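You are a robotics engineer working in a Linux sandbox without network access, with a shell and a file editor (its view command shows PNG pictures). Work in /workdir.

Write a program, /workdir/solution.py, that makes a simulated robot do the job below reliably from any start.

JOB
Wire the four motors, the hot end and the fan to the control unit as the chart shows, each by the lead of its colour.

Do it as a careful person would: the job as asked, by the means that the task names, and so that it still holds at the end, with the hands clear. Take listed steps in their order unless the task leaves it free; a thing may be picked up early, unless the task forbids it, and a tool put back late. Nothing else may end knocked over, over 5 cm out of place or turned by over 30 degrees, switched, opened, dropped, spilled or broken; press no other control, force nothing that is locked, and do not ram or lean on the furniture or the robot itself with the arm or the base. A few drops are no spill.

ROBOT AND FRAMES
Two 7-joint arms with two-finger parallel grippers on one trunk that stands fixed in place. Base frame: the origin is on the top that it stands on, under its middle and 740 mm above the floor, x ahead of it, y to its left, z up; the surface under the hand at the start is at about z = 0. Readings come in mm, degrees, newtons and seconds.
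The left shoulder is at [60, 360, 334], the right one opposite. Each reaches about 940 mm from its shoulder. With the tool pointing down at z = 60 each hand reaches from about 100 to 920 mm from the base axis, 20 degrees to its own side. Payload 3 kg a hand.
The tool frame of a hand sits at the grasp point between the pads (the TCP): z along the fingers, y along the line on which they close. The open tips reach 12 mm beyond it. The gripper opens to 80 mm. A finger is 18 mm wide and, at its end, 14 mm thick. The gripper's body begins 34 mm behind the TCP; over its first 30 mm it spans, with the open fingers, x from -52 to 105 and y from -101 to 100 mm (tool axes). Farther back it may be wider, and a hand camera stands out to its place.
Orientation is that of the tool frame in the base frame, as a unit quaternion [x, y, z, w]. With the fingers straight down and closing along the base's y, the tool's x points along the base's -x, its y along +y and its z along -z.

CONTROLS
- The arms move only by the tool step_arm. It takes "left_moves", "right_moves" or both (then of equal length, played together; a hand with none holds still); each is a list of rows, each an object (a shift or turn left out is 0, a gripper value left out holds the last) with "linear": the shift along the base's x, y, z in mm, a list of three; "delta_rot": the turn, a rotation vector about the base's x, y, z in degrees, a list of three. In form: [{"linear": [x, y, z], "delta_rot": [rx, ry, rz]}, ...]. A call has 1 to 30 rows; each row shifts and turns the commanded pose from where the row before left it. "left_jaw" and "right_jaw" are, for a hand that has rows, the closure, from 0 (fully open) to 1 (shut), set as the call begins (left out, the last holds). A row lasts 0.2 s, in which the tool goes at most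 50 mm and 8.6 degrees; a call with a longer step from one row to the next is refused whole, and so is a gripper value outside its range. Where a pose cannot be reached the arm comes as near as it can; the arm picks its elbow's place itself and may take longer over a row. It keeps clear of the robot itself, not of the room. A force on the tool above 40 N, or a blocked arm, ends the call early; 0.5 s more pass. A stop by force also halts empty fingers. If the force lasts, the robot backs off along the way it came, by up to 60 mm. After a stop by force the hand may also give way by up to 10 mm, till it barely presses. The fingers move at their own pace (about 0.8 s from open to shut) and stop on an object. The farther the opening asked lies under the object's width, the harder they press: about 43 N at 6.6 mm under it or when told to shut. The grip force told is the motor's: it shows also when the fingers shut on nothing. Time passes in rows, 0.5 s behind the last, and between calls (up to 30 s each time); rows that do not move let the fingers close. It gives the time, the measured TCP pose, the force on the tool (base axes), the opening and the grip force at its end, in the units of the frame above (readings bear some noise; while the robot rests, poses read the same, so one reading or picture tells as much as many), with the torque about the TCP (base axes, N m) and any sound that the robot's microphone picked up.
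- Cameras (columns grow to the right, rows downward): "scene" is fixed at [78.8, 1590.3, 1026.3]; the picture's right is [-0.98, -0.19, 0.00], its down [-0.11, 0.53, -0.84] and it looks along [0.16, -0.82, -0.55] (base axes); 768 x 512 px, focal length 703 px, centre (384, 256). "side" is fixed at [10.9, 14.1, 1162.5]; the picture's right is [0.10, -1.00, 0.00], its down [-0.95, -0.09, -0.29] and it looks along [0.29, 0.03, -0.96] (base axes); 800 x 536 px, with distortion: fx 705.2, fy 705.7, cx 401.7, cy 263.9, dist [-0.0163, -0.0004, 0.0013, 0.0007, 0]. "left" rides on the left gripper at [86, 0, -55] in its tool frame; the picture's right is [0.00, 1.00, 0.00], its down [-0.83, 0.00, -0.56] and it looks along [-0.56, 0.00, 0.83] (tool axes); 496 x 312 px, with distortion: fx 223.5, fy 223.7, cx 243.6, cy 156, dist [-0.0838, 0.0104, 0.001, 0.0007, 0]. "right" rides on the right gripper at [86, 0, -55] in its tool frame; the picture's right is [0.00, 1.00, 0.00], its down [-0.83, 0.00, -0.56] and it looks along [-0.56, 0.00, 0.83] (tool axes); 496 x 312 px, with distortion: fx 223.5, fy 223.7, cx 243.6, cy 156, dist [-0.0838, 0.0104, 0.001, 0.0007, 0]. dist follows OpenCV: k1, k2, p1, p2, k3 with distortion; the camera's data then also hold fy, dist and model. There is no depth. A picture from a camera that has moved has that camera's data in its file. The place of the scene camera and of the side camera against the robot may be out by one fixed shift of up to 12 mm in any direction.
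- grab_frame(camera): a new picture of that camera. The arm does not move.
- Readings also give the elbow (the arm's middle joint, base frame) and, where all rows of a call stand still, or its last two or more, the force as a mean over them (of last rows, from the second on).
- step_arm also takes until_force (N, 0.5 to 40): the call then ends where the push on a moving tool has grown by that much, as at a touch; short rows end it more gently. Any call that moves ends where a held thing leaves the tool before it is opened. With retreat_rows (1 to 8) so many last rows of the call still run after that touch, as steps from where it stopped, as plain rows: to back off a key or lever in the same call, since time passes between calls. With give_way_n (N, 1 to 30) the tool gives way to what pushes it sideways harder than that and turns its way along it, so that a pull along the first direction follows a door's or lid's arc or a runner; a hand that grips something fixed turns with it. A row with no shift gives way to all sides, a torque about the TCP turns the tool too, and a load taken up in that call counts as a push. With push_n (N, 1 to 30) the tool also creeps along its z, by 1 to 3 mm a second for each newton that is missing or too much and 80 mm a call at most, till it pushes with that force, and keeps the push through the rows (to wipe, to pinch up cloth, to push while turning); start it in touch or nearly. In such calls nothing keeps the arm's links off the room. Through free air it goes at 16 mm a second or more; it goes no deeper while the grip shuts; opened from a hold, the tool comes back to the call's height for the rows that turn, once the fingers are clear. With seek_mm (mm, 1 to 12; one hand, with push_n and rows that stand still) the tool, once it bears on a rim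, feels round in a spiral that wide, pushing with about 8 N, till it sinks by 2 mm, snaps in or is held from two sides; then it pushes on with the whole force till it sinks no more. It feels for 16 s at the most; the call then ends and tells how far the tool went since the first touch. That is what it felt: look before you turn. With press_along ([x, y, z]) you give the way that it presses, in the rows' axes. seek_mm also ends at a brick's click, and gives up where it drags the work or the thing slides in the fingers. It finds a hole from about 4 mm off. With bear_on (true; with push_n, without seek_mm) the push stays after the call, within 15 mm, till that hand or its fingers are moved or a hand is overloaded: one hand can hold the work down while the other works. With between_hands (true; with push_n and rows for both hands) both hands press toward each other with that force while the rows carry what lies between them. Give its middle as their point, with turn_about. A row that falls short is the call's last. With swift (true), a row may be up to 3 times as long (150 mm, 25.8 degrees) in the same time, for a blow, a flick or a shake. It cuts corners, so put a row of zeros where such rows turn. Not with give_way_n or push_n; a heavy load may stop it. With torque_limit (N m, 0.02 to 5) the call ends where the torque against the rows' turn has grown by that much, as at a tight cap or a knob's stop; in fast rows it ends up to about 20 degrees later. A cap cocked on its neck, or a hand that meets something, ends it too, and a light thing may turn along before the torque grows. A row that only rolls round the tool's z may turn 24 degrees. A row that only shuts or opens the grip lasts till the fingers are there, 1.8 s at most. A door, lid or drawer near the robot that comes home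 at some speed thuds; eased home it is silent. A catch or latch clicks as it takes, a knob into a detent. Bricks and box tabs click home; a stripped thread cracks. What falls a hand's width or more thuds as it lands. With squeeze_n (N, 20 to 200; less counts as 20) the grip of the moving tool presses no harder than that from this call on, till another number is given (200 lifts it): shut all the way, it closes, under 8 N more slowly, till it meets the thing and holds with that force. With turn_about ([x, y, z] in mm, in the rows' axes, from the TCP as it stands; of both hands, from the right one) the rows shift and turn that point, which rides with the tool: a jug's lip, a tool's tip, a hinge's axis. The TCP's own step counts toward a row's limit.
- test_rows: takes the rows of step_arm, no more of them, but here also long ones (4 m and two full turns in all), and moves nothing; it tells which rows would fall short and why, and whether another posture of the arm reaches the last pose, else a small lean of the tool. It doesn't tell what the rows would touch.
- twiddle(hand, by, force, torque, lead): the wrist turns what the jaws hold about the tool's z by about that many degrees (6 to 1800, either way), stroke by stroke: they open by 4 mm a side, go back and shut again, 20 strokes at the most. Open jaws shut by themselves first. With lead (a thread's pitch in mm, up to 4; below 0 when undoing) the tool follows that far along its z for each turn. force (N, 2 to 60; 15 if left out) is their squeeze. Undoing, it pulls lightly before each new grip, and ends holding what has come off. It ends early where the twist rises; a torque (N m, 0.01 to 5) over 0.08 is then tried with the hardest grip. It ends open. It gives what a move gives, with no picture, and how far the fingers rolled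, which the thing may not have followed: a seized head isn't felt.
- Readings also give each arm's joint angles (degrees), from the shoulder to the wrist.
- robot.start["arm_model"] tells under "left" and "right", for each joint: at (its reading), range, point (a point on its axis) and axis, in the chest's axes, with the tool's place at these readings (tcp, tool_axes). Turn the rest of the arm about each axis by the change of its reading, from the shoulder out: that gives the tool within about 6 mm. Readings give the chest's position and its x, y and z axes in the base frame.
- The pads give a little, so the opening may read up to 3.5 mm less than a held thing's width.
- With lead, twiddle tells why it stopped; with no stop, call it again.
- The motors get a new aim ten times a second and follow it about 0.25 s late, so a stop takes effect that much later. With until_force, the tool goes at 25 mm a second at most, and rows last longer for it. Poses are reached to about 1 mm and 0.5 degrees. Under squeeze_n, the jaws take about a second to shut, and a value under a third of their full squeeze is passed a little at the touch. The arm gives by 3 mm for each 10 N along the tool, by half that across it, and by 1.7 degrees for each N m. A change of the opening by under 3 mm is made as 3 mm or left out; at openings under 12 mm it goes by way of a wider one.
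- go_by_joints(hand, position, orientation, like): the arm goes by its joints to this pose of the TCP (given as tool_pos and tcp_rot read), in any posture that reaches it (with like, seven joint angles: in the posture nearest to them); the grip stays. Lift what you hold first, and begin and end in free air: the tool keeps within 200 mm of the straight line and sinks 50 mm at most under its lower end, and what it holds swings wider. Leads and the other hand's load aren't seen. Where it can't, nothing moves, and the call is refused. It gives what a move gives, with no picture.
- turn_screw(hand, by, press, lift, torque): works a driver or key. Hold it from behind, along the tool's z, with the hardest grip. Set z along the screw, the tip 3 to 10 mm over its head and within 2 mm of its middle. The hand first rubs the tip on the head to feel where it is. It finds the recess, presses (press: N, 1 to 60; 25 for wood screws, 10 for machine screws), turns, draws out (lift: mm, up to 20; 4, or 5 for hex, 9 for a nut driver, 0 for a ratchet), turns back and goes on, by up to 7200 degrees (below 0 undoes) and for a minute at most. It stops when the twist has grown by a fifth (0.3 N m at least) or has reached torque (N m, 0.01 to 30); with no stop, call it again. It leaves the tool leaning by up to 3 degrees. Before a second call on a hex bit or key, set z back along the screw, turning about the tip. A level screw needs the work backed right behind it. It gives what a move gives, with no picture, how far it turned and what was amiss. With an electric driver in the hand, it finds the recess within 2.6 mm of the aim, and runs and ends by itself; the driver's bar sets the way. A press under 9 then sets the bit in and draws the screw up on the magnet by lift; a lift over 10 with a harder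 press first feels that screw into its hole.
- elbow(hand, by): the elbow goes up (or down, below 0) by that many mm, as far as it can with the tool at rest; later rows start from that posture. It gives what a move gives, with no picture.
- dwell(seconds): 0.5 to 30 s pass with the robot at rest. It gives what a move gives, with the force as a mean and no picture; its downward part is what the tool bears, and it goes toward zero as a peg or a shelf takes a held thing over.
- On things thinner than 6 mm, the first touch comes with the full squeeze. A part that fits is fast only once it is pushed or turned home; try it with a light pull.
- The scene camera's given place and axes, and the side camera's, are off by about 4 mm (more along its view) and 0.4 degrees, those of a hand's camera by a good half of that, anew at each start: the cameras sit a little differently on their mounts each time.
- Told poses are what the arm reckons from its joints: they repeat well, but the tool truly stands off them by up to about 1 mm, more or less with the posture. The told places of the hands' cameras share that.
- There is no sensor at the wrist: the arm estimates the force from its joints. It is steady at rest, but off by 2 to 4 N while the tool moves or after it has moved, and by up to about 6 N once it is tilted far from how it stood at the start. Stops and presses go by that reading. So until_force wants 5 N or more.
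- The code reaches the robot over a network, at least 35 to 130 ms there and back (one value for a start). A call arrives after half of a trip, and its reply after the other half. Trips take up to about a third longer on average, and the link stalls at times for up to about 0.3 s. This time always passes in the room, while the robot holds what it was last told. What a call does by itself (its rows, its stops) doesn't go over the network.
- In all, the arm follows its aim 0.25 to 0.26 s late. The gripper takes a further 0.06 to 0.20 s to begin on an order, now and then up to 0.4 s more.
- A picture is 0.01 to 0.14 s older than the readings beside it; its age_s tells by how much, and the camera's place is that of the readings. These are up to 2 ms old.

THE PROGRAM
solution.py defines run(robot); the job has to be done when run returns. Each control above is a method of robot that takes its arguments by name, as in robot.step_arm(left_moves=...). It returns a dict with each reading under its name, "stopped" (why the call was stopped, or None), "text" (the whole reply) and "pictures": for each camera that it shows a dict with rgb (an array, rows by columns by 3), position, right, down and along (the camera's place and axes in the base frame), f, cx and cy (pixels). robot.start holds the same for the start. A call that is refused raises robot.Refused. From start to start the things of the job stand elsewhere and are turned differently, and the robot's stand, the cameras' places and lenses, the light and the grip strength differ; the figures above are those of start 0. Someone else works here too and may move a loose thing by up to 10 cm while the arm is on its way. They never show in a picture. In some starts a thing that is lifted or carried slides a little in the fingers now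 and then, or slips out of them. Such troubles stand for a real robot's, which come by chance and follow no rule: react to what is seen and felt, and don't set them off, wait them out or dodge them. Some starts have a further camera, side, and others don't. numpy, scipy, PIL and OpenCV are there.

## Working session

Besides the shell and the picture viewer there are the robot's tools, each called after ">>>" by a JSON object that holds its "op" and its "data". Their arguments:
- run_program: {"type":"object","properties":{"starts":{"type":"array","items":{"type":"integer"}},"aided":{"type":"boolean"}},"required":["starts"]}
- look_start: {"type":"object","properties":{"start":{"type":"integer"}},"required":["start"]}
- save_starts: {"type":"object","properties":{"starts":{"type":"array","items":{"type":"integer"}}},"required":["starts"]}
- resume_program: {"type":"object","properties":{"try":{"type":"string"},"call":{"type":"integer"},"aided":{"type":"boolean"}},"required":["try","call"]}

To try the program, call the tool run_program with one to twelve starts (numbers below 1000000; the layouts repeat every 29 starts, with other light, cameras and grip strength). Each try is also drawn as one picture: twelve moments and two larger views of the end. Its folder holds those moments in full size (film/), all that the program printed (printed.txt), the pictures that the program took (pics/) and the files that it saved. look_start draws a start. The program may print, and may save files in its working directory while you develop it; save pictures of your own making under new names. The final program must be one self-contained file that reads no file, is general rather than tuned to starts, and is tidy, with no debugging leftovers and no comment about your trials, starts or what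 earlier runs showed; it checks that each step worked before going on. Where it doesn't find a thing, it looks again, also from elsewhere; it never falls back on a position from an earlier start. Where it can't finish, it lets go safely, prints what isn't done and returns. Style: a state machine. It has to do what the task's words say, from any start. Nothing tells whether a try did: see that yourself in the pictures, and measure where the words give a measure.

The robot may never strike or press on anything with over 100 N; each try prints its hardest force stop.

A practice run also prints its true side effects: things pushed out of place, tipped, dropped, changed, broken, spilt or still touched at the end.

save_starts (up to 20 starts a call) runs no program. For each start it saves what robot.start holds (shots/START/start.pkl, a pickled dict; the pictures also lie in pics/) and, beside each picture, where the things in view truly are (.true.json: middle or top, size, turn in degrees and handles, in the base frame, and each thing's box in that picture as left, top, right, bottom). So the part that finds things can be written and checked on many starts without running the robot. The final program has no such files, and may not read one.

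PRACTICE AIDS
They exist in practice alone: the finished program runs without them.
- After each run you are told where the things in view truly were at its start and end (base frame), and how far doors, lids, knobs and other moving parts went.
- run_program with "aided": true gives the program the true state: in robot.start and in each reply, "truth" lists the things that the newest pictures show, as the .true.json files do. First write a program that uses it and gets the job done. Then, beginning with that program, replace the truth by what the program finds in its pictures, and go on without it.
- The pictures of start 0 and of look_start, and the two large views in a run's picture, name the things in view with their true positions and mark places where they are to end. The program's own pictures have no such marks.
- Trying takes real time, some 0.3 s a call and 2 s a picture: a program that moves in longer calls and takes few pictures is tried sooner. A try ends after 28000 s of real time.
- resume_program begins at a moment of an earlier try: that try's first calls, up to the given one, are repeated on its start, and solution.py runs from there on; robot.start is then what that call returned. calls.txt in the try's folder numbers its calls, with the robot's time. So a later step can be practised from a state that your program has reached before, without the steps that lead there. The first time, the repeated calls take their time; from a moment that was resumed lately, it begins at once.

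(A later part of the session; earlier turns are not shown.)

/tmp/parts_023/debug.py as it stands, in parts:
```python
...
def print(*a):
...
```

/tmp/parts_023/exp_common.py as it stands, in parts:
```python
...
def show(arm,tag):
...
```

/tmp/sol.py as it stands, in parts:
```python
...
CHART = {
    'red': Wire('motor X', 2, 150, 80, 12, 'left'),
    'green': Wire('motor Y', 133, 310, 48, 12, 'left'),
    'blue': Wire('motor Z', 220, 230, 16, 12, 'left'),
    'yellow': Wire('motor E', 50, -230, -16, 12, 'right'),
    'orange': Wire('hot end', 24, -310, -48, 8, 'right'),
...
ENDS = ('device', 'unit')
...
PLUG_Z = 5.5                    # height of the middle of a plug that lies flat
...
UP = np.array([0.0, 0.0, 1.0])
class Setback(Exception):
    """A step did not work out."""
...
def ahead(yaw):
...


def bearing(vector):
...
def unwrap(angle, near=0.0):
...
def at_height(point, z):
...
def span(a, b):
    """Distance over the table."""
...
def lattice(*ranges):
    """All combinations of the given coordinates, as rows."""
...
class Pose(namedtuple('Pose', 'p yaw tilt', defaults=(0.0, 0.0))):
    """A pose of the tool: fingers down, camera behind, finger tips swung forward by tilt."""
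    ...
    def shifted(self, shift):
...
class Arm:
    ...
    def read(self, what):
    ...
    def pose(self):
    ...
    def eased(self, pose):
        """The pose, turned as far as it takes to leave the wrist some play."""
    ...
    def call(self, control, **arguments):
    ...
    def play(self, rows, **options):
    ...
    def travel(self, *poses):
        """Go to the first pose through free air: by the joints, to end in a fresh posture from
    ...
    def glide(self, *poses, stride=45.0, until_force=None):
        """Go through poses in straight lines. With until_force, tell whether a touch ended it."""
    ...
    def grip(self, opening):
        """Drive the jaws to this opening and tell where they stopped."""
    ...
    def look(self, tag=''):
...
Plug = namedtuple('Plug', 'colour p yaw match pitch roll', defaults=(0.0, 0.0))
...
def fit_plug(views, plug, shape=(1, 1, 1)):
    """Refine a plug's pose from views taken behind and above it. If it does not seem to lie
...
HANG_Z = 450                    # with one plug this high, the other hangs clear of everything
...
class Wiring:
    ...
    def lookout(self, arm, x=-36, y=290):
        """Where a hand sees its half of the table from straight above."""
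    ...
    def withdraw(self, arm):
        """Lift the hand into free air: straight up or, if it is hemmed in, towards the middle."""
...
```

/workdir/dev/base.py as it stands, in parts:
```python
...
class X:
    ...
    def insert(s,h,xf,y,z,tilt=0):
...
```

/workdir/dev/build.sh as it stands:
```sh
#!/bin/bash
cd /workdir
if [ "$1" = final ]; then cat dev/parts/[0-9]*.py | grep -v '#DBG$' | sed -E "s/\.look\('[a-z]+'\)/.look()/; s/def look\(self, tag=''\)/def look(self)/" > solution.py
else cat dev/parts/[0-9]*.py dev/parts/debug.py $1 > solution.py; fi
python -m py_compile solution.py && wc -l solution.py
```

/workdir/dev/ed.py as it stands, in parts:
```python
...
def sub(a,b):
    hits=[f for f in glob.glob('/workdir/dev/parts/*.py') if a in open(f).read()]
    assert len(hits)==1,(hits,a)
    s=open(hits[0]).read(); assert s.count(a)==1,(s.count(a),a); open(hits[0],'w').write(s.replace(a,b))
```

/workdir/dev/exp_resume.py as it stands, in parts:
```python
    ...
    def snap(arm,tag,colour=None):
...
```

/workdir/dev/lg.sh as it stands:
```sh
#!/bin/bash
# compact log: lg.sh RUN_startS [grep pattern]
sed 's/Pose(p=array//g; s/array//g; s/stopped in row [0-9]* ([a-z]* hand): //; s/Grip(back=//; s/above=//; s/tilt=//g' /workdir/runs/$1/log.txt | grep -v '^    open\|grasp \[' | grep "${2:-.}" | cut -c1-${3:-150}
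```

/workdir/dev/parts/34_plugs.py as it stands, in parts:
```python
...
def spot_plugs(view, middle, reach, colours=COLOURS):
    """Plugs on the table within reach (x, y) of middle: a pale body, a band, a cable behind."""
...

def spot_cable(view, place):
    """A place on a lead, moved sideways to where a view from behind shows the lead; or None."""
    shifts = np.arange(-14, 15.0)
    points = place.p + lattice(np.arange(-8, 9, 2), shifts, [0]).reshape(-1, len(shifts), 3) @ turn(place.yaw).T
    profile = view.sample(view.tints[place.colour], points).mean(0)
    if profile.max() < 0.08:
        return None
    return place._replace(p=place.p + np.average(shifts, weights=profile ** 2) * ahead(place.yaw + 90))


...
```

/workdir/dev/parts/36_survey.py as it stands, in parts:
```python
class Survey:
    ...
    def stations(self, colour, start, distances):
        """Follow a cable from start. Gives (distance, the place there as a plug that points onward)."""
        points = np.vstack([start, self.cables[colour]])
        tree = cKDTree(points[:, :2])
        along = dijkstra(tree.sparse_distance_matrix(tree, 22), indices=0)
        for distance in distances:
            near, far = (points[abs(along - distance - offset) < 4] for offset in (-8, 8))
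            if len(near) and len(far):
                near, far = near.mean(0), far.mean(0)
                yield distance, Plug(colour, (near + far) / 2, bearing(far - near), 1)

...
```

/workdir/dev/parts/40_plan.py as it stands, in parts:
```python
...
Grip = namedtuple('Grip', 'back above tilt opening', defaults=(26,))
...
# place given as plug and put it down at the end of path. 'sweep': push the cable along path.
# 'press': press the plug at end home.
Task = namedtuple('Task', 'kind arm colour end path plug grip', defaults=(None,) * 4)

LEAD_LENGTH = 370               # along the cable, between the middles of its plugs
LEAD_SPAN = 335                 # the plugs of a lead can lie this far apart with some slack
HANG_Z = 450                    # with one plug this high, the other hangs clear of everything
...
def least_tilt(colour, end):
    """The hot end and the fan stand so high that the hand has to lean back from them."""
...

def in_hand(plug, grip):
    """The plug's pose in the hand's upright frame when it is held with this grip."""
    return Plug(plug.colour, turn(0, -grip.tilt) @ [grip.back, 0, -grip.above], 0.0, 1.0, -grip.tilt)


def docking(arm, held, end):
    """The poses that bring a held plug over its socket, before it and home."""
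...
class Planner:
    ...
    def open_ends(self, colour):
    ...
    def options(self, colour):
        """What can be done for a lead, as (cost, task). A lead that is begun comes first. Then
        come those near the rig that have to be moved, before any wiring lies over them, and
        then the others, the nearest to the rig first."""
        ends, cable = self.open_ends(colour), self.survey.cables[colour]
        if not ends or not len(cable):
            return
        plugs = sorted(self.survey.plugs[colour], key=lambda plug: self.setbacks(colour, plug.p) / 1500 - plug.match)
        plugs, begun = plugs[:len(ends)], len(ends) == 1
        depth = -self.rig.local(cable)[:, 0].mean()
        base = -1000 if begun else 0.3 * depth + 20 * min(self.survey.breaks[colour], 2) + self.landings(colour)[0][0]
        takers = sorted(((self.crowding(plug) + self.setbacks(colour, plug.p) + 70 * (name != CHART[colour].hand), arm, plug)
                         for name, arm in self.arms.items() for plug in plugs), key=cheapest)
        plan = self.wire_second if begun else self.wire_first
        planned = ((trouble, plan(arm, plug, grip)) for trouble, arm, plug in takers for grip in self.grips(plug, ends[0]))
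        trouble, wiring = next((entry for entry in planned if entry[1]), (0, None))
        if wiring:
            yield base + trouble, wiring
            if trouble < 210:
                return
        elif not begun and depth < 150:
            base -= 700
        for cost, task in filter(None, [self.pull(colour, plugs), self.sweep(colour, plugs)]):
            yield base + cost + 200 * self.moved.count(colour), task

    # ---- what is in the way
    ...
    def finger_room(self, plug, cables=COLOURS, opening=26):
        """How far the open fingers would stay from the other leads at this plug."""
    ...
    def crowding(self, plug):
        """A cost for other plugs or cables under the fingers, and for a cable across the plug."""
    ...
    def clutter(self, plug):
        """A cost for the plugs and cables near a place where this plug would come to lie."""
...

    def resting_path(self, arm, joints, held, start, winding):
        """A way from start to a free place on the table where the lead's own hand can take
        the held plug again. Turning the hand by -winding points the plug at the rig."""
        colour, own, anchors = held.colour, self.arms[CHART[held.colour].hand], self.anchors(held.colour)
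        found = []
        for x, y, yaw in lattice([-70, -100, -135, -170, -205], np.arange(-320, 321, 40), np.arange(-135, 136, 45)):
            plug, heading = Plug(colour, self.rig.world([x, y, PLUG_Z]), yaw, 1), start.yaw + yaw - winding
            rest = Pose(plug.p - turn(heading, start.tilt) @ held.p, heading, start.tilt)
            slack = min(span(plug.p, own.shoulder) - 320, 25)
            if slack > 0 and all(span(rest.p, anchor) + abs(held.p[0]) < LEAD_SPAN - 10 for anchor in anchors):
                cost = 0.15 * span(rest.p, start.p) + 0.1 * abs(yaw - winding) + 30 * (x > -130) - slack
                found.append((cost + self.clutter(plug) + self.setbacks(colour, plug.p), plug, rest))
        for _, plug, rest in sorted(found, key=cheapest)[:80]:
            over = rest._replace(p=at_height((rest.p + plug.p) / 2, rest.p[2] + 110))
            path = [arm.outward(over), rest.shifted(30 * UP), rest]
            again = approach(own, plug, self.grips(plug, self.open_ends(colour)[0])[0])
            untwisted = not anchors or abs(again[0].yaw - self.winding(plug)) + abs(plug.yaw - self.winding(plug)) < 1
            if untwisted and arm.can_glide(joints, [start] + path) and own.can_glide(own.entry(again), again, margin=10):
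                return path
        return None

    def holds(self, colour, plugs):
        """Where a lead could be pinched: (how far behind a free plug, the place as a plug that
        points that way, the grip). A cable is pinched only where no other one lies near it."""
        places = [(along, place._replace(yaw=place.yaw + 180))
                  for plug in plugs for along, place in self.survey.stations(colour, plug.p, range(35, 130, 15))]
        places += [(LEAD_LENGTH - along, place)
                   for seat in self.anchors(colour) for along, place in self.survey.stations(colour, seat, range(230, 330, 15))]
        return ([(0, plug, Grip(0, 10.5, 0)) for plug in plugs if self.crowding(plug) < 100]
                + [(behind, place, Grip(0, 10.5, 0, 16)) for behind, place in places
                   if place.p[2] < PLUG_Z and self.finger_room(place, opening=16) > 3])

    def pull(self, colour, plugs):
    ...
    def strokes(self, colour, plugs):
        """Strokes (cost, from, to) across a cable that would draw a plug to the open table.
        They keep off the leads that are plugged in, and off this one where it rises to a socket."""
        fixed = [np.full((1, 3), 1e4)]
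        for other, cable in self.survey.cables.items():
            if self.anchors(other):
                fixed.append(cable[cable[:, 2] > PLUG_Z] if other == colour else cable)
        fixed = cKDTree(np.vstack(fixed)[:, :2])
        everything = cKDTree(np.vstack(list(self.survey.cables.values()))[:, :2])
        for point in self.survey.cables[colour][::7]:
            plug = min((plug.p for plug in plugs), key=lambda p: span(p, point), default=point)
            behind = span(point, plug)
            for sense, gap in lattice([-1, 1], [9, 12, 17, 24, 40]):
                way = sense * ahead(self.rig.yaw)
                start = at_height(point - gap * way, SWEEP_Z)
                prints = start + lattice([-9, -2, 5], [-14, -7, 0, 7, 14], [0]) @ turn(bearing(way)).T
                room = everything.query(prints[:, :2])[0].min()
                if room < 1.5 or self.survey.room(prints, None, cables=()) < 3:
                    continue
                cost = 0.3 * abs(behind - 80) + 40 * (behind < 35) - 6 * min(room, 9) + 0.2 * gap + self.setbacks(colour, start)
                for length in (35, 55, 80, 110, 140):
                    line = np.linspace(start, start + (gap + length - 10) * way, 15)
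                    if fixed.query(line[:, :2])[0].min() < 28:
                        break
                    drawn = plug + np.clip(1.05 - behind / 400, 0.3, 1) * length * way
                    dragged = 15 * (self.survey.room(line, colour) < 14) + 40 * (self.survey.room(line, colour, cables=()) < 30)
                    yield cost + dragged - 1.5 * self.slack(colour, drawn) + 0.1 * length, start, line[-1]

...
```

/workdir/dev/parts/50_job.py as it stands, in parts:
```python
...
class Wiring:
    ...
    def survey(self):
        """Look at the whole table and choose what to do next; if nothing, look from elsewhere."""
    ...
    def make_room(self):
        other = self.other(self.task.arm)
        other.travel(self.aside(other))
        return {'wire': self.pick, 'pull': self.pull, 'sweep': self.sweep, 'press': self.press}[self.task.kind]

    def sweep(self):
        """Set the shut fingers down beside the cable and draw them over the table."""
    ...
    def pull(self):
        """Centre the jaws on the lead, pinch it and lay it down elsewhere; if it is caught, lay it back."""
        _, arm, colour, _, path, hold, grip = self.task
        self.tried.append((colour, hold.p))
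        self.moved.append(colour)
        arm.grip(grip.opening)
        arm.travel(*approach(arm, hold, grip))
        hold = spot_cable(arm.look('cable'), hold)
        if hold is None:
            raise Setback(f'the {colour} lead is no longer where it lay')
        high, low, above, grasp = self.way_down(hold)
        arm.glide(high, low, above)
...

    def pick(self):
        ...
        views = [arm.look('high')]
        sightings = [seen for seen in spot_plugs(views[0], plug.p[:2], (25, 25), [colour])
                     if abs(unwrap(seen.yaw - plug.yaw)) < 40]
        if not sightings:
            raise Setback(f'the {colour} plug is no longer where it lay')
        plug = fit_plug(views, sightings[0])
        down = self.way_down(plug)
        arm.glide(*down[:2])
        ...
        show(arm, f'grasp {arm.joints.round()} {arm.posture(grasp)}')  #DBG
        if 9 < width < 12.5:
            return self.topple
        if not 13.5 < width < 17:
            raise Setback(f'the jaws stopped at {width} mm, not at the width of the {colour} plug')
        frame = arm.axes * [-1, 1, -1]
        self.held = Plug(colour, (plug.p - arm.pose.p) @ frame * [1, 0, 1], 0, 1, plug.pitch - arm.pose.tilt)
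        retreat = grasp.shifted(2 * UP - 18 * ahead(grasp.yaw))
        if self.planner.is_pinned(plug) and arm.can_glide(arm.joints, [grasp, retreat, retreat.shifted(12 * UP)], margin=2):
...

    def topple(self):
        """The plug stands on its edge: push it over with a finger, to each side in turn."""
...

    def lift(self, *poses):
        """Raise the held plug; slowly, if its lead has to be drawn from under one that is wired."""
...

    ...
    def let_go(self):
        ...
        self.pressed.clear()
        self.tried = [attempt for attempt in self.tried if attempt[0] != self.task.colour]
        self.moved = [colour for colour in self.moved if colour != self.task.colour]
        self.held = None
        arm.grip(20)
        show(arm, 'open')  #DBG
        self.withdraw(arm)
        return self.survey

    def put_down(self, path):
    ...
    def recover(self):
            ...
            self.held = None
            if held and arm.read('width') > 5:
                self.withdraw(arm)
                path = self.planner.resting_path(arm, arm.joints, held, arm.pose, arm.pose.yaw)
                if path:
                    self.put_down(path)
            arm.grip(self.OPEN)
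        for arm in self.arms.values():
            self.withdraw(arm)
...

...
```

```bash
cd /workdir && dev/lg.sh 032_start23 "fit\|sym\|==>" | cut -c1-120
```

```text
     fit [266.7 -80.6  11.4] [149.  -7.   0.] 0.55 true [266.0, -82.0, 11.0] [-2.0, 23.0]
   sym 1 0 17.4 touch 28.5 rolled [0.0, 18.0] off 6.3 F [-0.1, 0.2, 6.2] 29.7
      ==> opened 1.6 30.0 down True 29.3 w 0.0 [0.0, 17.0]
     fit [253.1 -84.1  10.7] [151.  -4.  -0.] 0.56 true [252.0, -86.0, 10.0] [-1.0, 21.0]
   sym -1 0 17.4 touch 28.6 rolled [0.0, 14.0] off -2.6 F [1.8, 1.6, 11.6] 23.9
      ==> opened 1.2 24.4 down True 24.2 w 0.0 [0.0, 11.0]
     fit [238.3 -93.3  11.5] [157.  -1.   7.] 0.5 true [238.0, -94.0, 11.0] [-1.0, 22.0]
   sym 1 -1.5 17.4 touch 28.4 rolled [0.0, 19.0] off 3.0 F [-0.8, -1.8, 3.9] 29.0
      ==> opened 0.8 28.7 down False 15.1 w 10.3 [-1.0, 19.0]
     fit [230.4 -98.   11.4] [157.  -2.  -0.] 0.54 true [228.0, -100.0, 9.0] [-1.0, 19.0]
   sym -1 -1.5 17.4 touch 28.6 rolled [0.0, 13.0] off -2.3 F [0.8, 1.0, 9.8] 23.6
      ==> opened 2.1 24.2 down True 24.3 w 0.0 [0.0, 11.0]
     fit [ 224.5 -105.8    9.8] [162.   0.   2.] 0.5 true [225.0, -108.0, 10.0] [-1.0, 21.0]
   sym 1 1.5 17.4 touch 28.5 rolled [0.0, 11.0] off -21.9 F [-1.6, -2.9, 6.4] 23.1
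      ==> opened 1.0 23.5 down True 23.5 w 0.0 [0.0, 11.0]
     fit [234.6 -77.5  10.5] [146.   0.   2.] 0.55 true [233.0, -79.0, 9.0] [-1.0, 19.0]
   sym -1 1.5 17.4 touch 28.3 rolled [0.0, 17.0] off -0.4 F [-0.9, -1.1, -0.6] 20.8
      ==> opened -0.6 20.8 down False 15.3 w 10.3 [0.0, 18.0]
     fit [245.4 -66.2   9.7] [143.   2.  -1.] 0.56 true [245.0, -68.0, 9.0] [-1.0, 18.0]
   sym 1 0 18.4 touch 28.4 rolled [0.0, 17.0] off -0.6 F [-0.4, 0.5, 1.6] 24.5
      ==> opened -0.2 24.6 down False 14.8 w 10.3 [-1.0, 18.0]
     fit [237.4 -75.7  10.4] [144.  -0.   0.] 0.55 true [236.0, -77.0, 9.0] [-1.0, 19.0]
   sym -1 0 18.4 touch 28.5 rolled [0.0, 13.0] off -3.1 F [0.4, 2.7, 8.9] 23.5
      ==> opened 1.9 24.5 down True 24.5 w 0.0 [0.0, 11.0]
```

```bash
cd /workdir && cat > /tmp/b.py <<'E'
a=R; c='yellow'
def where(tag):
    out=set()
    for cam in ('right','scene'):
        t=robot.grab_frame(camera=cam)['truth']; t=t['things'] if isinstance(t,dict) else t
        out|={str((x['centre'],x.get('yaw'),x.get('tilt'),x['foot_top_z'],x['size'])) for x in t if x['name']=='yellow plug'}
    print('  ',tag,a.pose.p,round(a.pose.yaw),out)
a.grip(30); job.withdraw(a); where('start')
seat=a.rig.seat(c,'device'); way=ahead(a.rig.yaw)
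g=Pose(seat-2*way+10.3*UP,a.rig.yaw)
a.grip(21); a.travel(g.shifted(110*UP),g); a.glide(g.shifted(15*UP)); a.glide(g,stride=3,until_force=9)
print('  w',a.grip(0))
a.glide(g.shifted(-24*way),stride=1.5); show(a,'pulled'); where('pulled')
top=Pose(np.array([430,-200,HANG_Z]),-45)
a.glide(g.shifted(-40*way+60*UP),top); a.call('dwell',seconds=3); where('hang'); snap(a,'hang')
yaw=-50; L0=at_height(seat,5)+320*ahead(130)
lay=[a.eased(Pose(at_height(L0+f*ahead(yaw),z),yaw)) for f,z in [(70,HANG_Z),(90,340),(180,270),(270,160)]]
a.glide(lay[0]); a.call('dwell',seconds=1.5); where('hang2')
for p in lay[1:]: a.glide(p,stride=30); where('lay')
a.glide(g.shifted(-24*way+55*UP),stride=30); where('over')
a.glide(g.shifted(-24*way),stride=30); where('before')
a.glide(g.shifted(-50*way+10*UP),Pose(at_height(g.p-70*way,22),-30),stride=10,until_force=7); where('down')
a.grip(50); job.withdraw(a); where('let go'); a.travel(job.lookout(a)); snap(a,'end')
E
python dev/mkexp.py 024 23 /tmp/b.py && dev/build.sh dev/exp_resume.py
```

```text
1439 solution.py
```

>>> {"op": "resume_program", "data": {"try": "024_start23", "call": 292, "aided": true}}

```text
start 23: the program ran to its end; ended at 554 s after 46 calls; force stops 1, the hardest at 49 N; side effects: none; picture: runs/033_start23/film.png
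truly, at the start (base frame, mm): red lead middle [341.0, 72.0, 3.0]; red plug middle [401.0, -101.0, 6.0], turned -161.0 degrees; red plug middle [281.0, 245.0, 6.0], turned 19.0 degrees; green lead middle [243.0, 197.0, 3.0]; green plug middle [207.0, 16.0, 6.0], turned 163.0 degrees; green plug middle [313.0, 367.0, 6.0], turned -17.0 degrees; blue lead middle [452.0, 175.0, 3.0]; blue plug middle [428.0, -6.0, 6.0], turned 173.0 degrees; blue plug middle [475.0, 357.0, 6.0], turned -7.0 degrees; yellow lead middle [292.0, -188.0, 4.0]; yellow plug middle [248.0, -365.0, 6.0], turned 167.0 degrees; yellow plug middle [333.0, -10.0, 6.0], turned -12.0 degrees; orange lead middle [293.0, -224.0, 3.0]; orange plug middle [321.0, -405.0, 6.0], turned -171.0 degrees; orange plug middle [263.0, -44.0, 6.0], turned 9.0 degrees; purple lead middle [356.0, -290.0, 3.0]
truly, at the end (base frame, mm): red lead middle [371.0, 23.0, 40.0]; red plug middle [454.0, 20.0, 36.0], turned -91.0 degrees; red plug middle [454.0, 90.0, 36.0], turned -91.0 degrees; green lead middle [243.0, 197.0, 3.0]; green plug middle [207.0, 16.0, 6.0], turned 163.0 degrees; green plug middle [313.0, 367.0, 6.0], turned -17.0 degrees; blue lead middle [342.0, 26.0, 3.0]; blue plug middle [455.0, -115.0, 6.0], turned -150.0 degrees; blue plug middle [235.0, 171.0, 6.0], turned 20.0 degrees; yellow lead middle [382.0, -198.0, 22.0]; yellow plug middle [298.0, -69.0, 8.0], turned -127.0 degrees; yellow plug middle [409.0, -291.0, 13.0], turned -119.0 degrees; orange lead middle [386.0, -242.0, 24.0]; orange plug middle [453.0, -108.0, 36.0], turned -92.0 degrees; orange plug middle [452.0, -370.0, 35.0], turned -90.0 degrees; purple lead middle [358.0, -174.0, 17.0]
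```

```bash
cd /workdir && dev/lg.sh 033_start23 . 260 | sed 's/, \[16.0, 11.0, 40.0\]//g; s/\.0//g'
```

```text
   start [266.7 -82.5 159.6] 150 {'([454, -290, 36], -90, 89, [30, 42])', '([266, -82, 11], 150, 77, [-2, 23])'}
  w 14.9
    pulled [ 430.6 -289.4   48.5] 0.1 -0 F [0.2, -1.6, 0.5] w 14.9  pop
   pulled [ 430.6 -289.4   48.5] 0 {'([431, -289, 37], -90, 89, [31, 43])', '([266, -82, 10], 151, 79, [-1, 22])'}
   hang [ 429.  -200.7  448.4] -45 {'([429, -201, 437], -135, 89, [431, 443])', '([368, -132, 107], 66, 9, [87, 128])', '([368, -136, 107], 66, 8, [86, 128])'}
    hang [ 429.  -200.7  448.4] -44.6 -0.1 F [0.6, -0.6, -0.3] w 14.9  
       []
   hang2 [295.2 -98.1 450.9] -47 {'([295, -99, 438], -137, 92, [432, 445])', '([262, -51, 103], 62, 2, [83, 123])', '([261, -51, 103], 62, 2, [83, 123])'}
   lay [ 308.8 -114.3  339.6] -50 {'([294, -65, 20], 60, 20, [-2, 43])', '([294, -65, 20], 61, 21, [-2, 43])', '([308, -115, 327], -140, 93, [320, 333])'}
   lay [ 364.5 -182.2  270.3] -50 {'([364, -183, 258], -140, 93, [251, 264])', '([307, -74, 10], 75, 67, [-3, 23])'}
   lay [ 423.9 -252.1  159.6] -50 {'([302, -70, 9], 81, 90, [0, 17])', '([302, -69, 8], 81, 90, [0, 17])', '([424, -253, 147], -140, 92, [141, 154])'}
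   over [ 430.1 -289.9  102.2] 0 {'([282, -61, 8], 153, 90, [0, 16])', '([282, -61, 8], -151, 90, [0, 16])', '([430, -290, 90], -90, 93, [83, 96])'}
   before [ 429.3 -289.3   47.2] 0 {'([279, -59, 9], 135, 84, [-1, 19])', '([429, -289, 35], -90, 92, [28, 41])', '([279, -59, 9], 134, 84, [-1, 19])'}
   down [ 383.5 -290.9   22.1] -30 {'([383, -291, 10], -120, 89, [3, 16])', '([268, -57, 7], -130, 90, [0, 13])', '([268, -57, 6], -130, 90, [0, 13])', '([383, -2
   let go [ 374.9 -144.6  195.8] -30 {'([409, -291, 13], -119, 54, [-3, 30])', '([298, -69, 8], -127, 85, [-1, 16])'}
    end [ 429.8 -350.5  330.4] 0.1 -33.8 F [0.3, -3.5, 0.8] w 49.9  
       []
```

```bash
cd /workdir && cat > /tmp/b.py <<'E'
a=R; c='yellow'
def where(tag):
    t=robot.grab_frame(camera='right')['truth']; t=t['things'] if isinstance(t,dict) else t
    x=min([x for x in t if x['name']=='yellow plug'],key=lambda x:x['centre'][0]); return x
EDGE=(1,11/16,16/11)
plug=Plug(c,at_height(a.pose.p+2*ahead(a.pose.yaw),9),a.pose.yaw,1)
home=Pose(at_height(a.pose.p,17),a.pose.yaw)
def refind(plug):
    a.grip(30); a.glide(Pose(at_height(a.pose.p,60),a.pose.yaw)); a.call('dwell',seconds=1)
    x=where('up'); plug=plug._replace(p=np.array(x['centre'],float),yaw=home.yaw)
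    a.glide(Pose(at_height(plug.p,56+x['centre'][2]-8),plug.yaw))
    f=fit_plug([a.look('low')],plug,EDGE); print('     fit',f.p.round(1),np.round([f.yaw,f.pitch,f.roll]),round(f.match,2),'true',x['centre'],x['foot_top_z'])
    g=Pose(f.p+8*UP,f.yaw); a.glide(g.shifted(15*UP)); a.glide(g,stride=3,until_force=9); print('     regrip',a.grip(0))
    return f
for dy,G,shift in ((-60,21,0),(-90,21,0),(-120,21,0),(-90,24,0),(35,21,0),(-140,21,50)):
    g=Pose(at_height(home.p+shift*ahead(60),16),home.yaw+dy)
    a.glide(g.shifted(8*UP)); a.glide(g,stride=3,until_force=7); x=where(''); print('  trial',dy,G,shift,'held',x['centre'],x['foot_top_z'],a.pose.p)
    a.grip(G); x=where(''); print('      open',x['centre'],x['yaw'],x['tilt'],x['foot_top_z']); snap(a,'open')
    w=a.grip(0); x=where(''); print('      ==> w',w,x['centre'],x['foot_top_z']); snap(a,'shut')
    if w>2: a.glide(a.pose.shifted(8*UP),home.shifted(8*UP),home)
    plug=refind(plug)
E
python dev/mkexp.py 024 23 /tmp/b.py && dev/build.sh dev/exp_resume.py
```

```text
1437 solution.py
```

>>> {"op": "resume_program", "data": {"try": "024_start23", "call": 292, "aided": true}}

```text
start 23: the program ran to its end; ended at 632 s after 114 calls; force stops 0; side effects: rig yellow lead a is still touched; picture: runs/034_start23/film.png
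truly, at the start (base frame, mm): red lead middle [341.0, 72.0, 3.0]; red plug middle [401.0, -101.0, 6.0], turned -161.0 degrees; red plug middle [281.0, 245.0, 6.0], turned 19.0 degrees; green lead middle [243.0, 197.0, 3.0]; green plug middle [207.0, 16.0, 6.0], turned 163.0 degrees; green plug middle [313.0, 367.0, 6.0], turned -17.0 degrees; blue lead middle [452.0, 175.0, 3.0]; blue plug middle [428.0, -6.0, 6.0], turned 173.0 degrees; blue plug middle [475.0, 357.0, 6.0], turned -7.0 degrees; yellow lead middle [292.0, -188.0, 4.0]; yellow plug middle [248.0, -365.0, 6.0], turned 167.0 degrees; yellow plug middle [333.0, -10.0, 6.0], turned -12.0 degrees; orange lead middle [293.0, -224.0, 3.0]; orange plug middle [321.0, -405.0, 6.0], turned -171.0 degrees; orange plug middle [263.0, -44.0, 6.0], turned 9.0 degrees; purple lead middle [356.0, -290.0, 3.0]
truly, at the end (base frame, mm): red lead middle [371.0, 23.0, 40.0]; red plug middle [454.0, 20.0, 36.0], turned -91.0 degrees; red plug middle [454.0, 90.0, 36.0], turned -91.0 degrees; green lead middle [243.0, 197.0, 3.0]; green plug middle [207.0, 16.0, 6.0], turned 163.0 degrees; green plug middle [313.0, 367.0, 6.0], turned -17.0 degrees; blue lead middle [342.0, 26.0, 3.0]; blue plug middle [455.0, -115.0, 6.0], turned -150.0 degrees; blue plug middle [235.0, 171.0, 6.0], turned 20.0 degrees; yellow lead middle [340.0, -196.0, 16.0]; yellow plug middle [245.0, -58.0, 8.0], turned 137.0 degrees; yellow plug middle [454.0, -290.0, 36.0], turned -90.0 degrees; orange lead middle [387.0, -238.0, 20.0]; orange plug middle [454.0, -109.0, 36.0], turned -87.0 degrees; orange plug middle [454.0, -370.0, 36.0], turned -91.0 degrees; purple lead middle [358.0, -172.0, 16.0]
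```

```bash
cd /workdir && dev/lg.sh 034_start23 "fit\|trial\|==>\|      open\|regrip" | sed 's/\.0//g' | cut -c1-120
```

```text
  trial -60 21 0 held [267, -81, 9] [-1, 20] [267.3 -82.6  19.7]
      open [257, -65, 10] 118 80 [-1, 22]
      ==> w 5.6 [267, -59, 10] [-1, 22]
     fit [244.9 -68.5  10.1] [143.  -2.   1.] 0.57 true [244, -70, 9] [-1, 20]
     regrip 10.3
  trial -90 21 0 held [266, -83, 10] [-1, 20] [266.9 -82.   18.1]
      open [268, -72, 9] 113 84 [-1, 20]
      ==> w 10.3 [274, -70, 9] [-1, 19]
     fit [249.7 -72.   10.8] [130.  -1.   4.] 0.53 true [249, -74, 9] [-1, 20]
     regrip 10.3
  trial -120 21 0 held [266, -84, 9] [-1, 20] [267.3 -82.9  17.9]
      open [270, -81, 9] 84 86 [-1, 18]
      ==> w 10.3 [273, -80, 9] [-1, 19]
     fit [254.5 -71.6   8.9] [111.   4.  -2.] 0.48 true [254, -74, 9] [0, 18]
     regrip 10.3
  trial -90 24 0 held [266, -83, 8] [0, 17] [267.3 -81.9  16.7]
      open [267, -68, 9] 174 89 [0, 18]
      ==> w 5.9 [277, -63, 9] [0, 18]
     fit [251.  -66.4   8.5] [112.   6.  -2.] 0.48 true [250, -69, 9] [0, 17]
     regrip 10.1
  trial 35 21 0 held [269, -83, 8] [0, 16] [267.7 -82.7  16.6]
      open [262, -81, 9] 153 87 [0, 18]
      ==> w 10.3 [260, -84, 9] [0, 18]
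     fit [251.9 -71.6   9.7] [136.   0.   2.] 0.57 true [251, -73, 9] [-1, 19]
     regrip 10.3
  trial -140 21 50 held [291, -39, 9] [-1, 19] [292.1 -38.9  17.3]
      open [290, -40, 8] 89 90 [0, 16]
      ==> w 10.3 [290, -40, 8] [0, 16]
     fit [240.  -56.2   7.9] [156.   3.  -7.] 0.21 true [245, -57, 8] [0, 16]
     regrip 24.7
```

```bash
cd /workdir && cat > /tmp/b.py <<'E'
a=R; c='yellow'
seat=job.rig.seat('yellow','device')
def where(tag):
    t=robot.grab_frame(camera='right')['truth']; t=t['things'] if isinstance(t,dict) else t
    x=min([x for x in t if x['name']=='yellow plug'],key=lambda x:x['centre'][0]); print('  ',tag,x['centre'],x['yaw'],x['tilt'],x['foot_top_z']); return x
def roll_to(deg,about):
    n=int(abs(deg)/7)+1
    a.play([{'delta_rot':(deg/n*about).tolist()}]*n)
for ang,r,dy,side in ((143,345,0,1),(143,345,0,-1),(130,345,0,1),(130,345,0,-1)):
    p0=a.pose
    g=Pose(at_height(seat+r*ahead(ang),19),ang+dy)
    a.glide(p0.shifted(15*UP),g.shifted(25*UP)); a.glide(g,stride=4,until_force=7)
    a.grip(30); a.glide(a.pose.shifted(22*UP)); x=where(f'laid {ang} {r}'); snap(a,'laid')
    lat=side*ahead(g.yaw+90); q=Pose(at_height(x['centre'],11.3),g.yaw)
    a.grip(0); top=q.shifted(-5*lat+26*UP); a.glide(top)
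    a.glide(top.shifted(-14*UP),stride=1.5,until_force=5)
    a.glide(*[q.shifted((u-5)*lat+z*UP) for u,z in [(0,16),(6,16),(12,15),(18,13.5),(25,11)]],stride=2,until_force=25); where(f'rolled {side}')
    a.glide(a.pose.shifted(25*UP)); a.grip(30); a.call('dwell',seconds=1); x=where('==> up'); snap(a,'up')
    p=np.array(x['centre']); g=Pose(at_height(p-2*ahead(g.yaw),p[2]+10),g.yaw)
    a.glide(g.shifted(25*UP),g); w=a.grip(0); print('   again w',w)
    if w<5 or w>13: break
E
python dev/mkexp.py 024 23 /tmp/b.py && dev/build.sh dev/exp_resume.py
```

```text
1437 solution.py
```

>>> {"op": "resume_program", "data": {"try": "024_start23", "call": 292, "aided": true}}

```text
start 23: the program ran to its end; ended at 585 s after 72 calls; force stops 1, the hardest at 40 N; side effects: rig yellow lead a is still touched; picture: runs/035_start23/film.png
truly, at the start (base frame, mm): red lead middle [341.0, 72.0, 3.0]; red plug middle [401.0, -101.0, 6.0], turned -161.0 degrees; red plug middle [281.0, 245.0, 6.0], turned 19.0 degrees; green lead middle [243.0, 197.0, 3.0]; green plug middle [207.0, 16.0, 6.0], turned 163.0 degrees; green plug middle [313.0, 367.0, 6.0], turned -17.0 degrees; blue lead middle [452.0, 175.0, 3.0]; blue plug middle [428.0, -6.0, 6.0], turned 173.0 degrees; blue plug middle [475.0, 357.0, 6.0], turned -7.0 degrees; yellow lead middle [292.0, -188.0, 4.0]; yellow plug middle [248.0, -365.0, 6.0], turned 167.0 degrees; yellow plug middle [333.0, -10.0, 6.0], turned -12.0 degrees; orange lead middle [293.0, -224.0, 3.0]; orange plug middle [321.0, -405.0, 6.0], turned -171.0 degrees; orange plug middle [263.0, -44.0, 6.0], turned 9.0 degrees; purple lead middle [356.0, -290.0, 3.0]
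truly, at the end (base frame, mm): red lead middle [371.0, 23.0, 40.0]; red plug middle [454.0, 20.0, 36.0], turned -91.0 degrees; red plug middle [454.0, 90.0, 36.0], turned -91.0 degrees; green lead middle [243.0, 197.0, 3.0]; green plug middle [207.0, 16.0, 6.0], turned 163.0 degrees; green plug middle [313.0, 367.0, 6.0], turned -17.0 degrees; blue lead middle [342.0, 26.0, 3.0]; blue plug middle [455.0, -115.0, 6.0], turned -150.0 degrees; blue plug middle [235.0, 171.0, 6.0], turned 20.0 degrees; yellow lead middle [345.0, -183.0, 13.0]; yellow plug middle [247.0, -33.0, 9.0], turned 41.0 degrees; yellow plug middle [454.0, -290.0, 36.0], turned -90.0 degrees; orange lead middle [387.0, -238.0, 20.0]; orange plug middle [454.0, -108.0, 36.0], turned -88.0 degrees; orange plug middle [454.0, -370.0, 36.0], turned -90.0 degrees; purple lead middle [358.0, -173.0, 15.0]
```

```bash
cd /workdir && dev/lg.sh 035_start23 "^   [a-z=]" | sed 's/\.0//g' | cut -c1-120
```

```text
   laid 143 345 [192, -90, 8] 83 90 [0, 16]
   rolled 1 [179, -106, 8] -116 90 [0, 16]
   ==> up [179, -106, 8] 92 90 [0, 16]
   again w 10.1
   laid 143 345 [187, -86, 8] 57 90 [0, 17]
   rolled -1 [189, -85, 8] 58 90 [0, 16]
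   ==> up [189, -85, 8] 57 90 [0, 17]
   again w 10.1
   laid 130 345 [241, -33, 10] 35 90 [0, 19]
   rolled 1 [233, -40, 8] -145 90 [0, 16]
   ==> up [236, -40, 10] 38 90 [0, 19]
   again w 10.3
   laid 130 345 [245, -37, 10] 35 90 [0, 19]
   rolled -1 [251, -32, 6] 37 90 [0, 11]
   ==> up [248, -34, 9] 37 90 [0, 17]
   again w 17.6
```

```bash
cd /workdir && cp -r dev/parts /tmp/parts_035 && cat dev/ed.py && python - <<'E'
import sys; sys.path.insert(0,'dev')
from ed import sub
P='dev/parts/'
sub(P+'34_plugs.py','''def spot_cable(view, place):''','''def spot_again(view, plug, period=360):
    """A plug as a closer view shows it, or None. With a period of 180 it may point either way."""
    for seen in spot_plugs(view, plug.p[:2], (25, 25), [plug.colour]):
        slant = (seen.yaw - plug.yaw + 90) % period - 90
        if abs(slant) < 40:
            return seen._replace(yaw=plug.yaw + slant)
    return None


def spot_cable(view, place):''')
sub(P+'40_plan.py','''# 'press': press the plug at end home.
''','''# 'unplug': take the lead off end; plug is its free one. 'press': press the plug at end home.
''')
sub(P+'40_plan.py','''LEAD_LENGTH = 370               # along the cable, between the middles of its plugs
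''','')
sub(P+'40_plan.py','''        ends, cable = self.open_ends(colour), self.survey.cables[colour]
        if not ends or not len(cable):
            return
''','''        ends, cable = self.open_ends(colour), self.survey.cables[colour]
        if not ends or not len(cable):
            return
''')
sub(P+'40_plan.py','''        if wiring:
            yield base + trouble, wiring
            if trouble < 210:
                return
        elif not begun and depth < 150:
            base -= 700
        for cost, task in filter(None, [self.pull(colour, plugs), self.sweep(colour, plugs)]):
            yield base + cost + 200 * self.moved.count(colour), task
''','''        if begun:
            yield base + 560 - 200 * sum(other == colour for other, _ in self.tried), self.unplug(colour, plugs)
        if wiring:
            yield base + trouble, wiring
            if trouble < 210:
                return
        elif not begun and depth < 150:
            base -= 700
        for cost, task in filter(None, [self.pull(colour, plugs), not begun and self.sweep(colour, plugs)]):
            yield base + cost + 200 * self.moved.count(colour), task
''')
sub(P+'40_plan.py','''    def resting_path(self, arm, joints, held, start, winding):
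        """A way from start to a free place on the table where the lead's own hand can take
        the held plug again. Turning the hand by -winding points the plug at the rig."""
        colour, own, anchors = held.colour, self.arms[CHART[held.colour].hand], self.anchors(held.colour)
        found = []
        for x, y, yaw in lattice([-70, -100, -135, -170, -205], np.arange(-320, 321, 40), np.arange(-135, 136, 45)):
''','''    def unplug(self, colour, plugs):
        """Take a begun lead off again, because its free plug cannot be had or stays on its edge."""
        end = next(end for end in ENDS if (colour, end) in self.seated)
        grip = Grip(8, 10.3, least_tilt(colour, end), 21)
        return Task('unplug', self.arms[CHART[colour].hand], colour, end, None, plugs[0] if plugs else None, grip)

    def resting_path(self, arm, joints, held, start, winding, far=None):
        """A way from start to a free place on the table where the lead's own hand can take the
        held plug again, with the lead stretched out from its socket or from its far plug.
        Turning the hand by -winding points the held plug at the rig."""
        colour, own, anchors = held.colour, self.arms[CHART[held.colour].hand], self.anchors(held.colour)
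        found = []
        for x, y, yaw in lattice([-70, -100, -135, -170, -205], np.arange(-360, 361, 30), np.arange(-150, 151, 30)):
''')
sub(P+'40_plan.py','''                found.append((cost + self.clutter(plug)''','''                for root in anchors + ([far.p] if far else []):
                    cost += 0.5 * abs(span(plug.p, root) - LEAD_SPAN) + abs(unwrap(yaw - bearing(plug.p - root)))
                found.append((cost + self.clutter(plug)''')
sub(P+'40_plan.py','''        points that way, the grip). A cable is pinched only where no other one lies near it."""
        places = [(along, place._replace(yaw=place.yaw + 180))
                  for plug in plugs for along, place in self.survey.stations(colour, plug.p, range(35, 130, 15))]
        places += [(LEAD_LENGTH - along, place)
                   for seat in self.anchors(colour) for along, place in self.survey.stations(colour, seat, range(230, 330, 15))]
        return ([(0, plug, Grip(0, 10.5, 0)) for plug in plugs if self.crowding(plug) < 100]
                + [(behind, place, Grip(0, 10.5, 0, 16)) for behind, place in places
                   if place.p[2] < PLUG_Z and self.finger_room(place, opening=16) > 3])
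''','''        points that way, the grip). A cable is pinched only where no other one lies near it, and
        never that of a begun lead: it arches, and would catch on the pads."""
        for plug in plugs:
            if self.crowding(plug) < 100:
                yield 0, plug, Grip(0, 10.5, 0)
            for behind, place in self.survey.stations(colour, plug.p, range(35, 130, 15)):
                if not self.anchors(colour) and self.finger_room(place, opening=16) > 3:
                    yield behind, place, Grip(0, 10.5, 0, 16)
''')
sub(P+'36_survey.py','''        """Follow a cable from start. Gives (distance, the place there as a plug that points onward)."""''','''        """Follow a cable from start. Gives (distance, the place there as a plug that points back)."""''')
sub(P+'36_survey.py','bearing(far - near)','bearing(near - far)')
sub(P+'40_plan.py','''        They keep off the leads that are plugged in, and off this one where it rises to a socket."""
        fixed = [np.full((1, 3), 1e4)]
        for other, cable in self.survey.cables.items():
            if self.anchors(other):
                fixed.append(cable[cable[:, 2] > PLUG_Z] if other == colour else cable)
        fixed = cKDTree(np.vstack(fixed)[:, :2])
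''','''        They keep off the leads that are plugged in."""
        fixed = [cable for other, cable in self.survey.cables.items() if self.anchors(other)]
        fixed = cKDTree(np.vstack([np.full((1, 3), 1e4), *fixed])[:, :2])
''')
J=P+'50_job.py'
sub(J,'''        return {'wire': self.pick, 'pull': self.pull, 'sweep': self.sweep, 'press': self.press}[self.task.kind]
''','''        return {'wire': self.pick, 'pull': self.pull, 'sweep': self.sweep,
                'unplug': self.unplug, 'press': self.press}[self.task.kind]
''')
sub(J,'''        hold = spot_cable(arm.look('cable'), hold)
''','''        view = arm.look('cable')
        hold = spot_cable(view, hold) if grip.opening < self.OPEN else spot_again(view, hold, period=180)
''')
sub(J,'''        sightings = [seen for seen in spot_plugs(views[0], plug.p[:2], (25, 25), [colour])
                     if abs(unwrap(seen.yaw - plug.yaw)) < 40]
        if not sightings:
            raise Setback(f'the {colour} plug is no longer where it lay')
        plug = fit_plug(views, sightings[0])
''','''        plug = spot_again(views[0], plug)
        if plug is None:
            raise Setback(f'the {colour} plug is no longer where it lay')
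        plug = fit_plug(views, plug)
''')
sub(J,'''        if 9 < width < 12.5:
            return self.topple
        if not 13.5 < width < 17:
            raise Setback(f'the jaws stopped at {width} mm, not at the width of the {colour} plug')
        frame = arm.axes * [-1, 1, -1]
        self.held = Plug(colour, (plug.p - arm.pose.p) @ frame * [1, 0, 1], 0, 1, plug.pitch - arm.pose.tilt)
''','''        if 9 < width < 20:
            frame = arm.axes * [-1, 1, -1]
            self.held = Plug(colour, (plug.p - arm.pose.p) @ frame * [1, 0, 1], 0, 1, plug.pitch - arm.pose.tilt)
        if not 13.5 < width < 17:
            raise Setback(f'the jaws stopped at {width} mm, not at the width of a {colour} plug that lies flat')
''')
import re
s=open(J).read()
i,j=s.index('    def topple(self):'),s.index('    def lift(self, *poses):')
open(J,'w').write(s[:i]+s[j:])
sub(J,'''        self.tried = [attempt for attempt in self.tried if attempt[0] != self.task.colour]
        self.moved = [colour for colour in self.moved if colour != self.task.colour]
        self.held = None
        arm.grip(20)
        show(arm, 'open')  #DBG
        self.withdraw(arm)
        return self.survey
''','''        self.forget_attempts()
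        self.held = None
        arm.grip(20)
        show(arm, 'open')  #DBG
        self.withdraw(arm)
        return self.survey

    def forget_attempts(self):
        self.tried = [attempt for attempt in self.tried if attempt[0] != self.task.colour]
        self.moved = [colour for colour in self.moved if colour != self.task.colour]

    def unplug(self):
        """Draw the plug out by its body and lay it aside; the lead's other plug is to go first."""
        _, arm, colour, end, _, far, grip = self.task
        held = in_hand(colour, grip)
        _, before, home = docking(arm, held, end)
        arm.grip(grip.opening)
        arm.travel(home.shifted(110 * UP), home)
        arm.glide(home.shifted(18 * UP))
        if arm.glide(home, stride=3, until_force=9) or not 13.5 < arm.grip(0) < 17:
            raise Setback(f'the {colour} plug could not be gripped at the {end}')
        arm.glide(before, stride=1.5)
        show(arm, 'unplugged')  #DBG
        self.seated.remove((colour, end))
        self.forget_attempts()
        self.lay_aside(held, far)
        self.tried += [(colour, arm.pose.p)] * 2
        return self.survey

    def lay_aside(self, held, far=None):
        arm = self.task.arm
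        self.withdraw(arm)
        path = self.planner.resting_path(arm, arm.joints, held, arm.pose, arm.pose.yaw, far)
        print('  aside', path and path[-1])  #DBG
        if path is None:
            raise Setback(f'there is no place to lay the {held.colour} lead')
        self.put_down(path)
''')
sub(J,'''            if held and arm.read('width') > 5:
                self.withdraw(arm)
                path = self.planner.resting_path(arm, arm.joints, held, arm.pose, arm.pose.yaw)
                if path:
                    self.put_down(path)
            arm.grip(self.OPEN)
''','''            if held and arm.read('width') > 5:
                self.lay_aside(held)
            arm.grip(self.OPEN)
''')
sub(P+'40_plan.py','''def in_hand(plug, grip):
    """The plug's pose in the hand's upright frame when it is held with this grip."""
    return Plug(plug.colour,''','''def in_hand(colour, grip):
    """A plug's pose in the hand's upright frame when it is held with this grip."""
    return Plug(colour,''')
s=open(P+'40_plan.py').read().replace('in_hand(plug, grip)','in_hand(plug.colour, grip)'); open(P+'40_plan.py','w').write(s)
E
cat dev/mkresume.py
```

```text
import glob
def sub(a,b):
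    hits=[f for f in glob.glob('/workdir/dev/parts/*.py') if a in open(f).read()]
    assert len(hits)==1,(hits,a)
    s=open(hits[0]).read(); assert s.count(a)==1,(s.count(a),a); open(hits[0],'w').write(s.replace(a,b))
# mkresume.py RUN START "seated expr" [extra code] -> dev/exp_resume.py
import sys; sys.path.insert(0,'dev')
from data import *
run,s=sys.argv[1],int(sys.argv[2]); D=list(data(run,'survey',s))[:2]
st=pickle.load(open(f'shots/{s%29}/start.pkl','rb'))
cal={d['hand']:([float(x) for x in d['rig']],d['mount'].tolist()) for d in D}
open('dev/exp_resume.py','w').write(f'''
def run(robot):
    print('has model','arm_model' in robot.start)
    robot.start.setdefault('arm_model',{st['arm_model']!r})
    job=Wiring(robot); ALL={{(c,e) for c in COLOURS for e in ENDS}}
    for n,(r,m) in {cal!r}.items(): job.arms[n].rig=job.rig=Rig(*r); job.arms[n].mount=np.array(m)
    for a in job.arms.values(): o=job.other(a); a.neighbour=o.balls(o.posture(job.aside(o)))
    job.seated={sys.argv[3]}
    {sys.argv[4] if len(sys.argv)>4 else ''}
    job.find_rig=job.survey; job.run()
''')Traceback (most recent call last):
  File "<stdin>", line 4, in <module>
TypeError: sub() takes 2 positional arguments but 3 were given
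```

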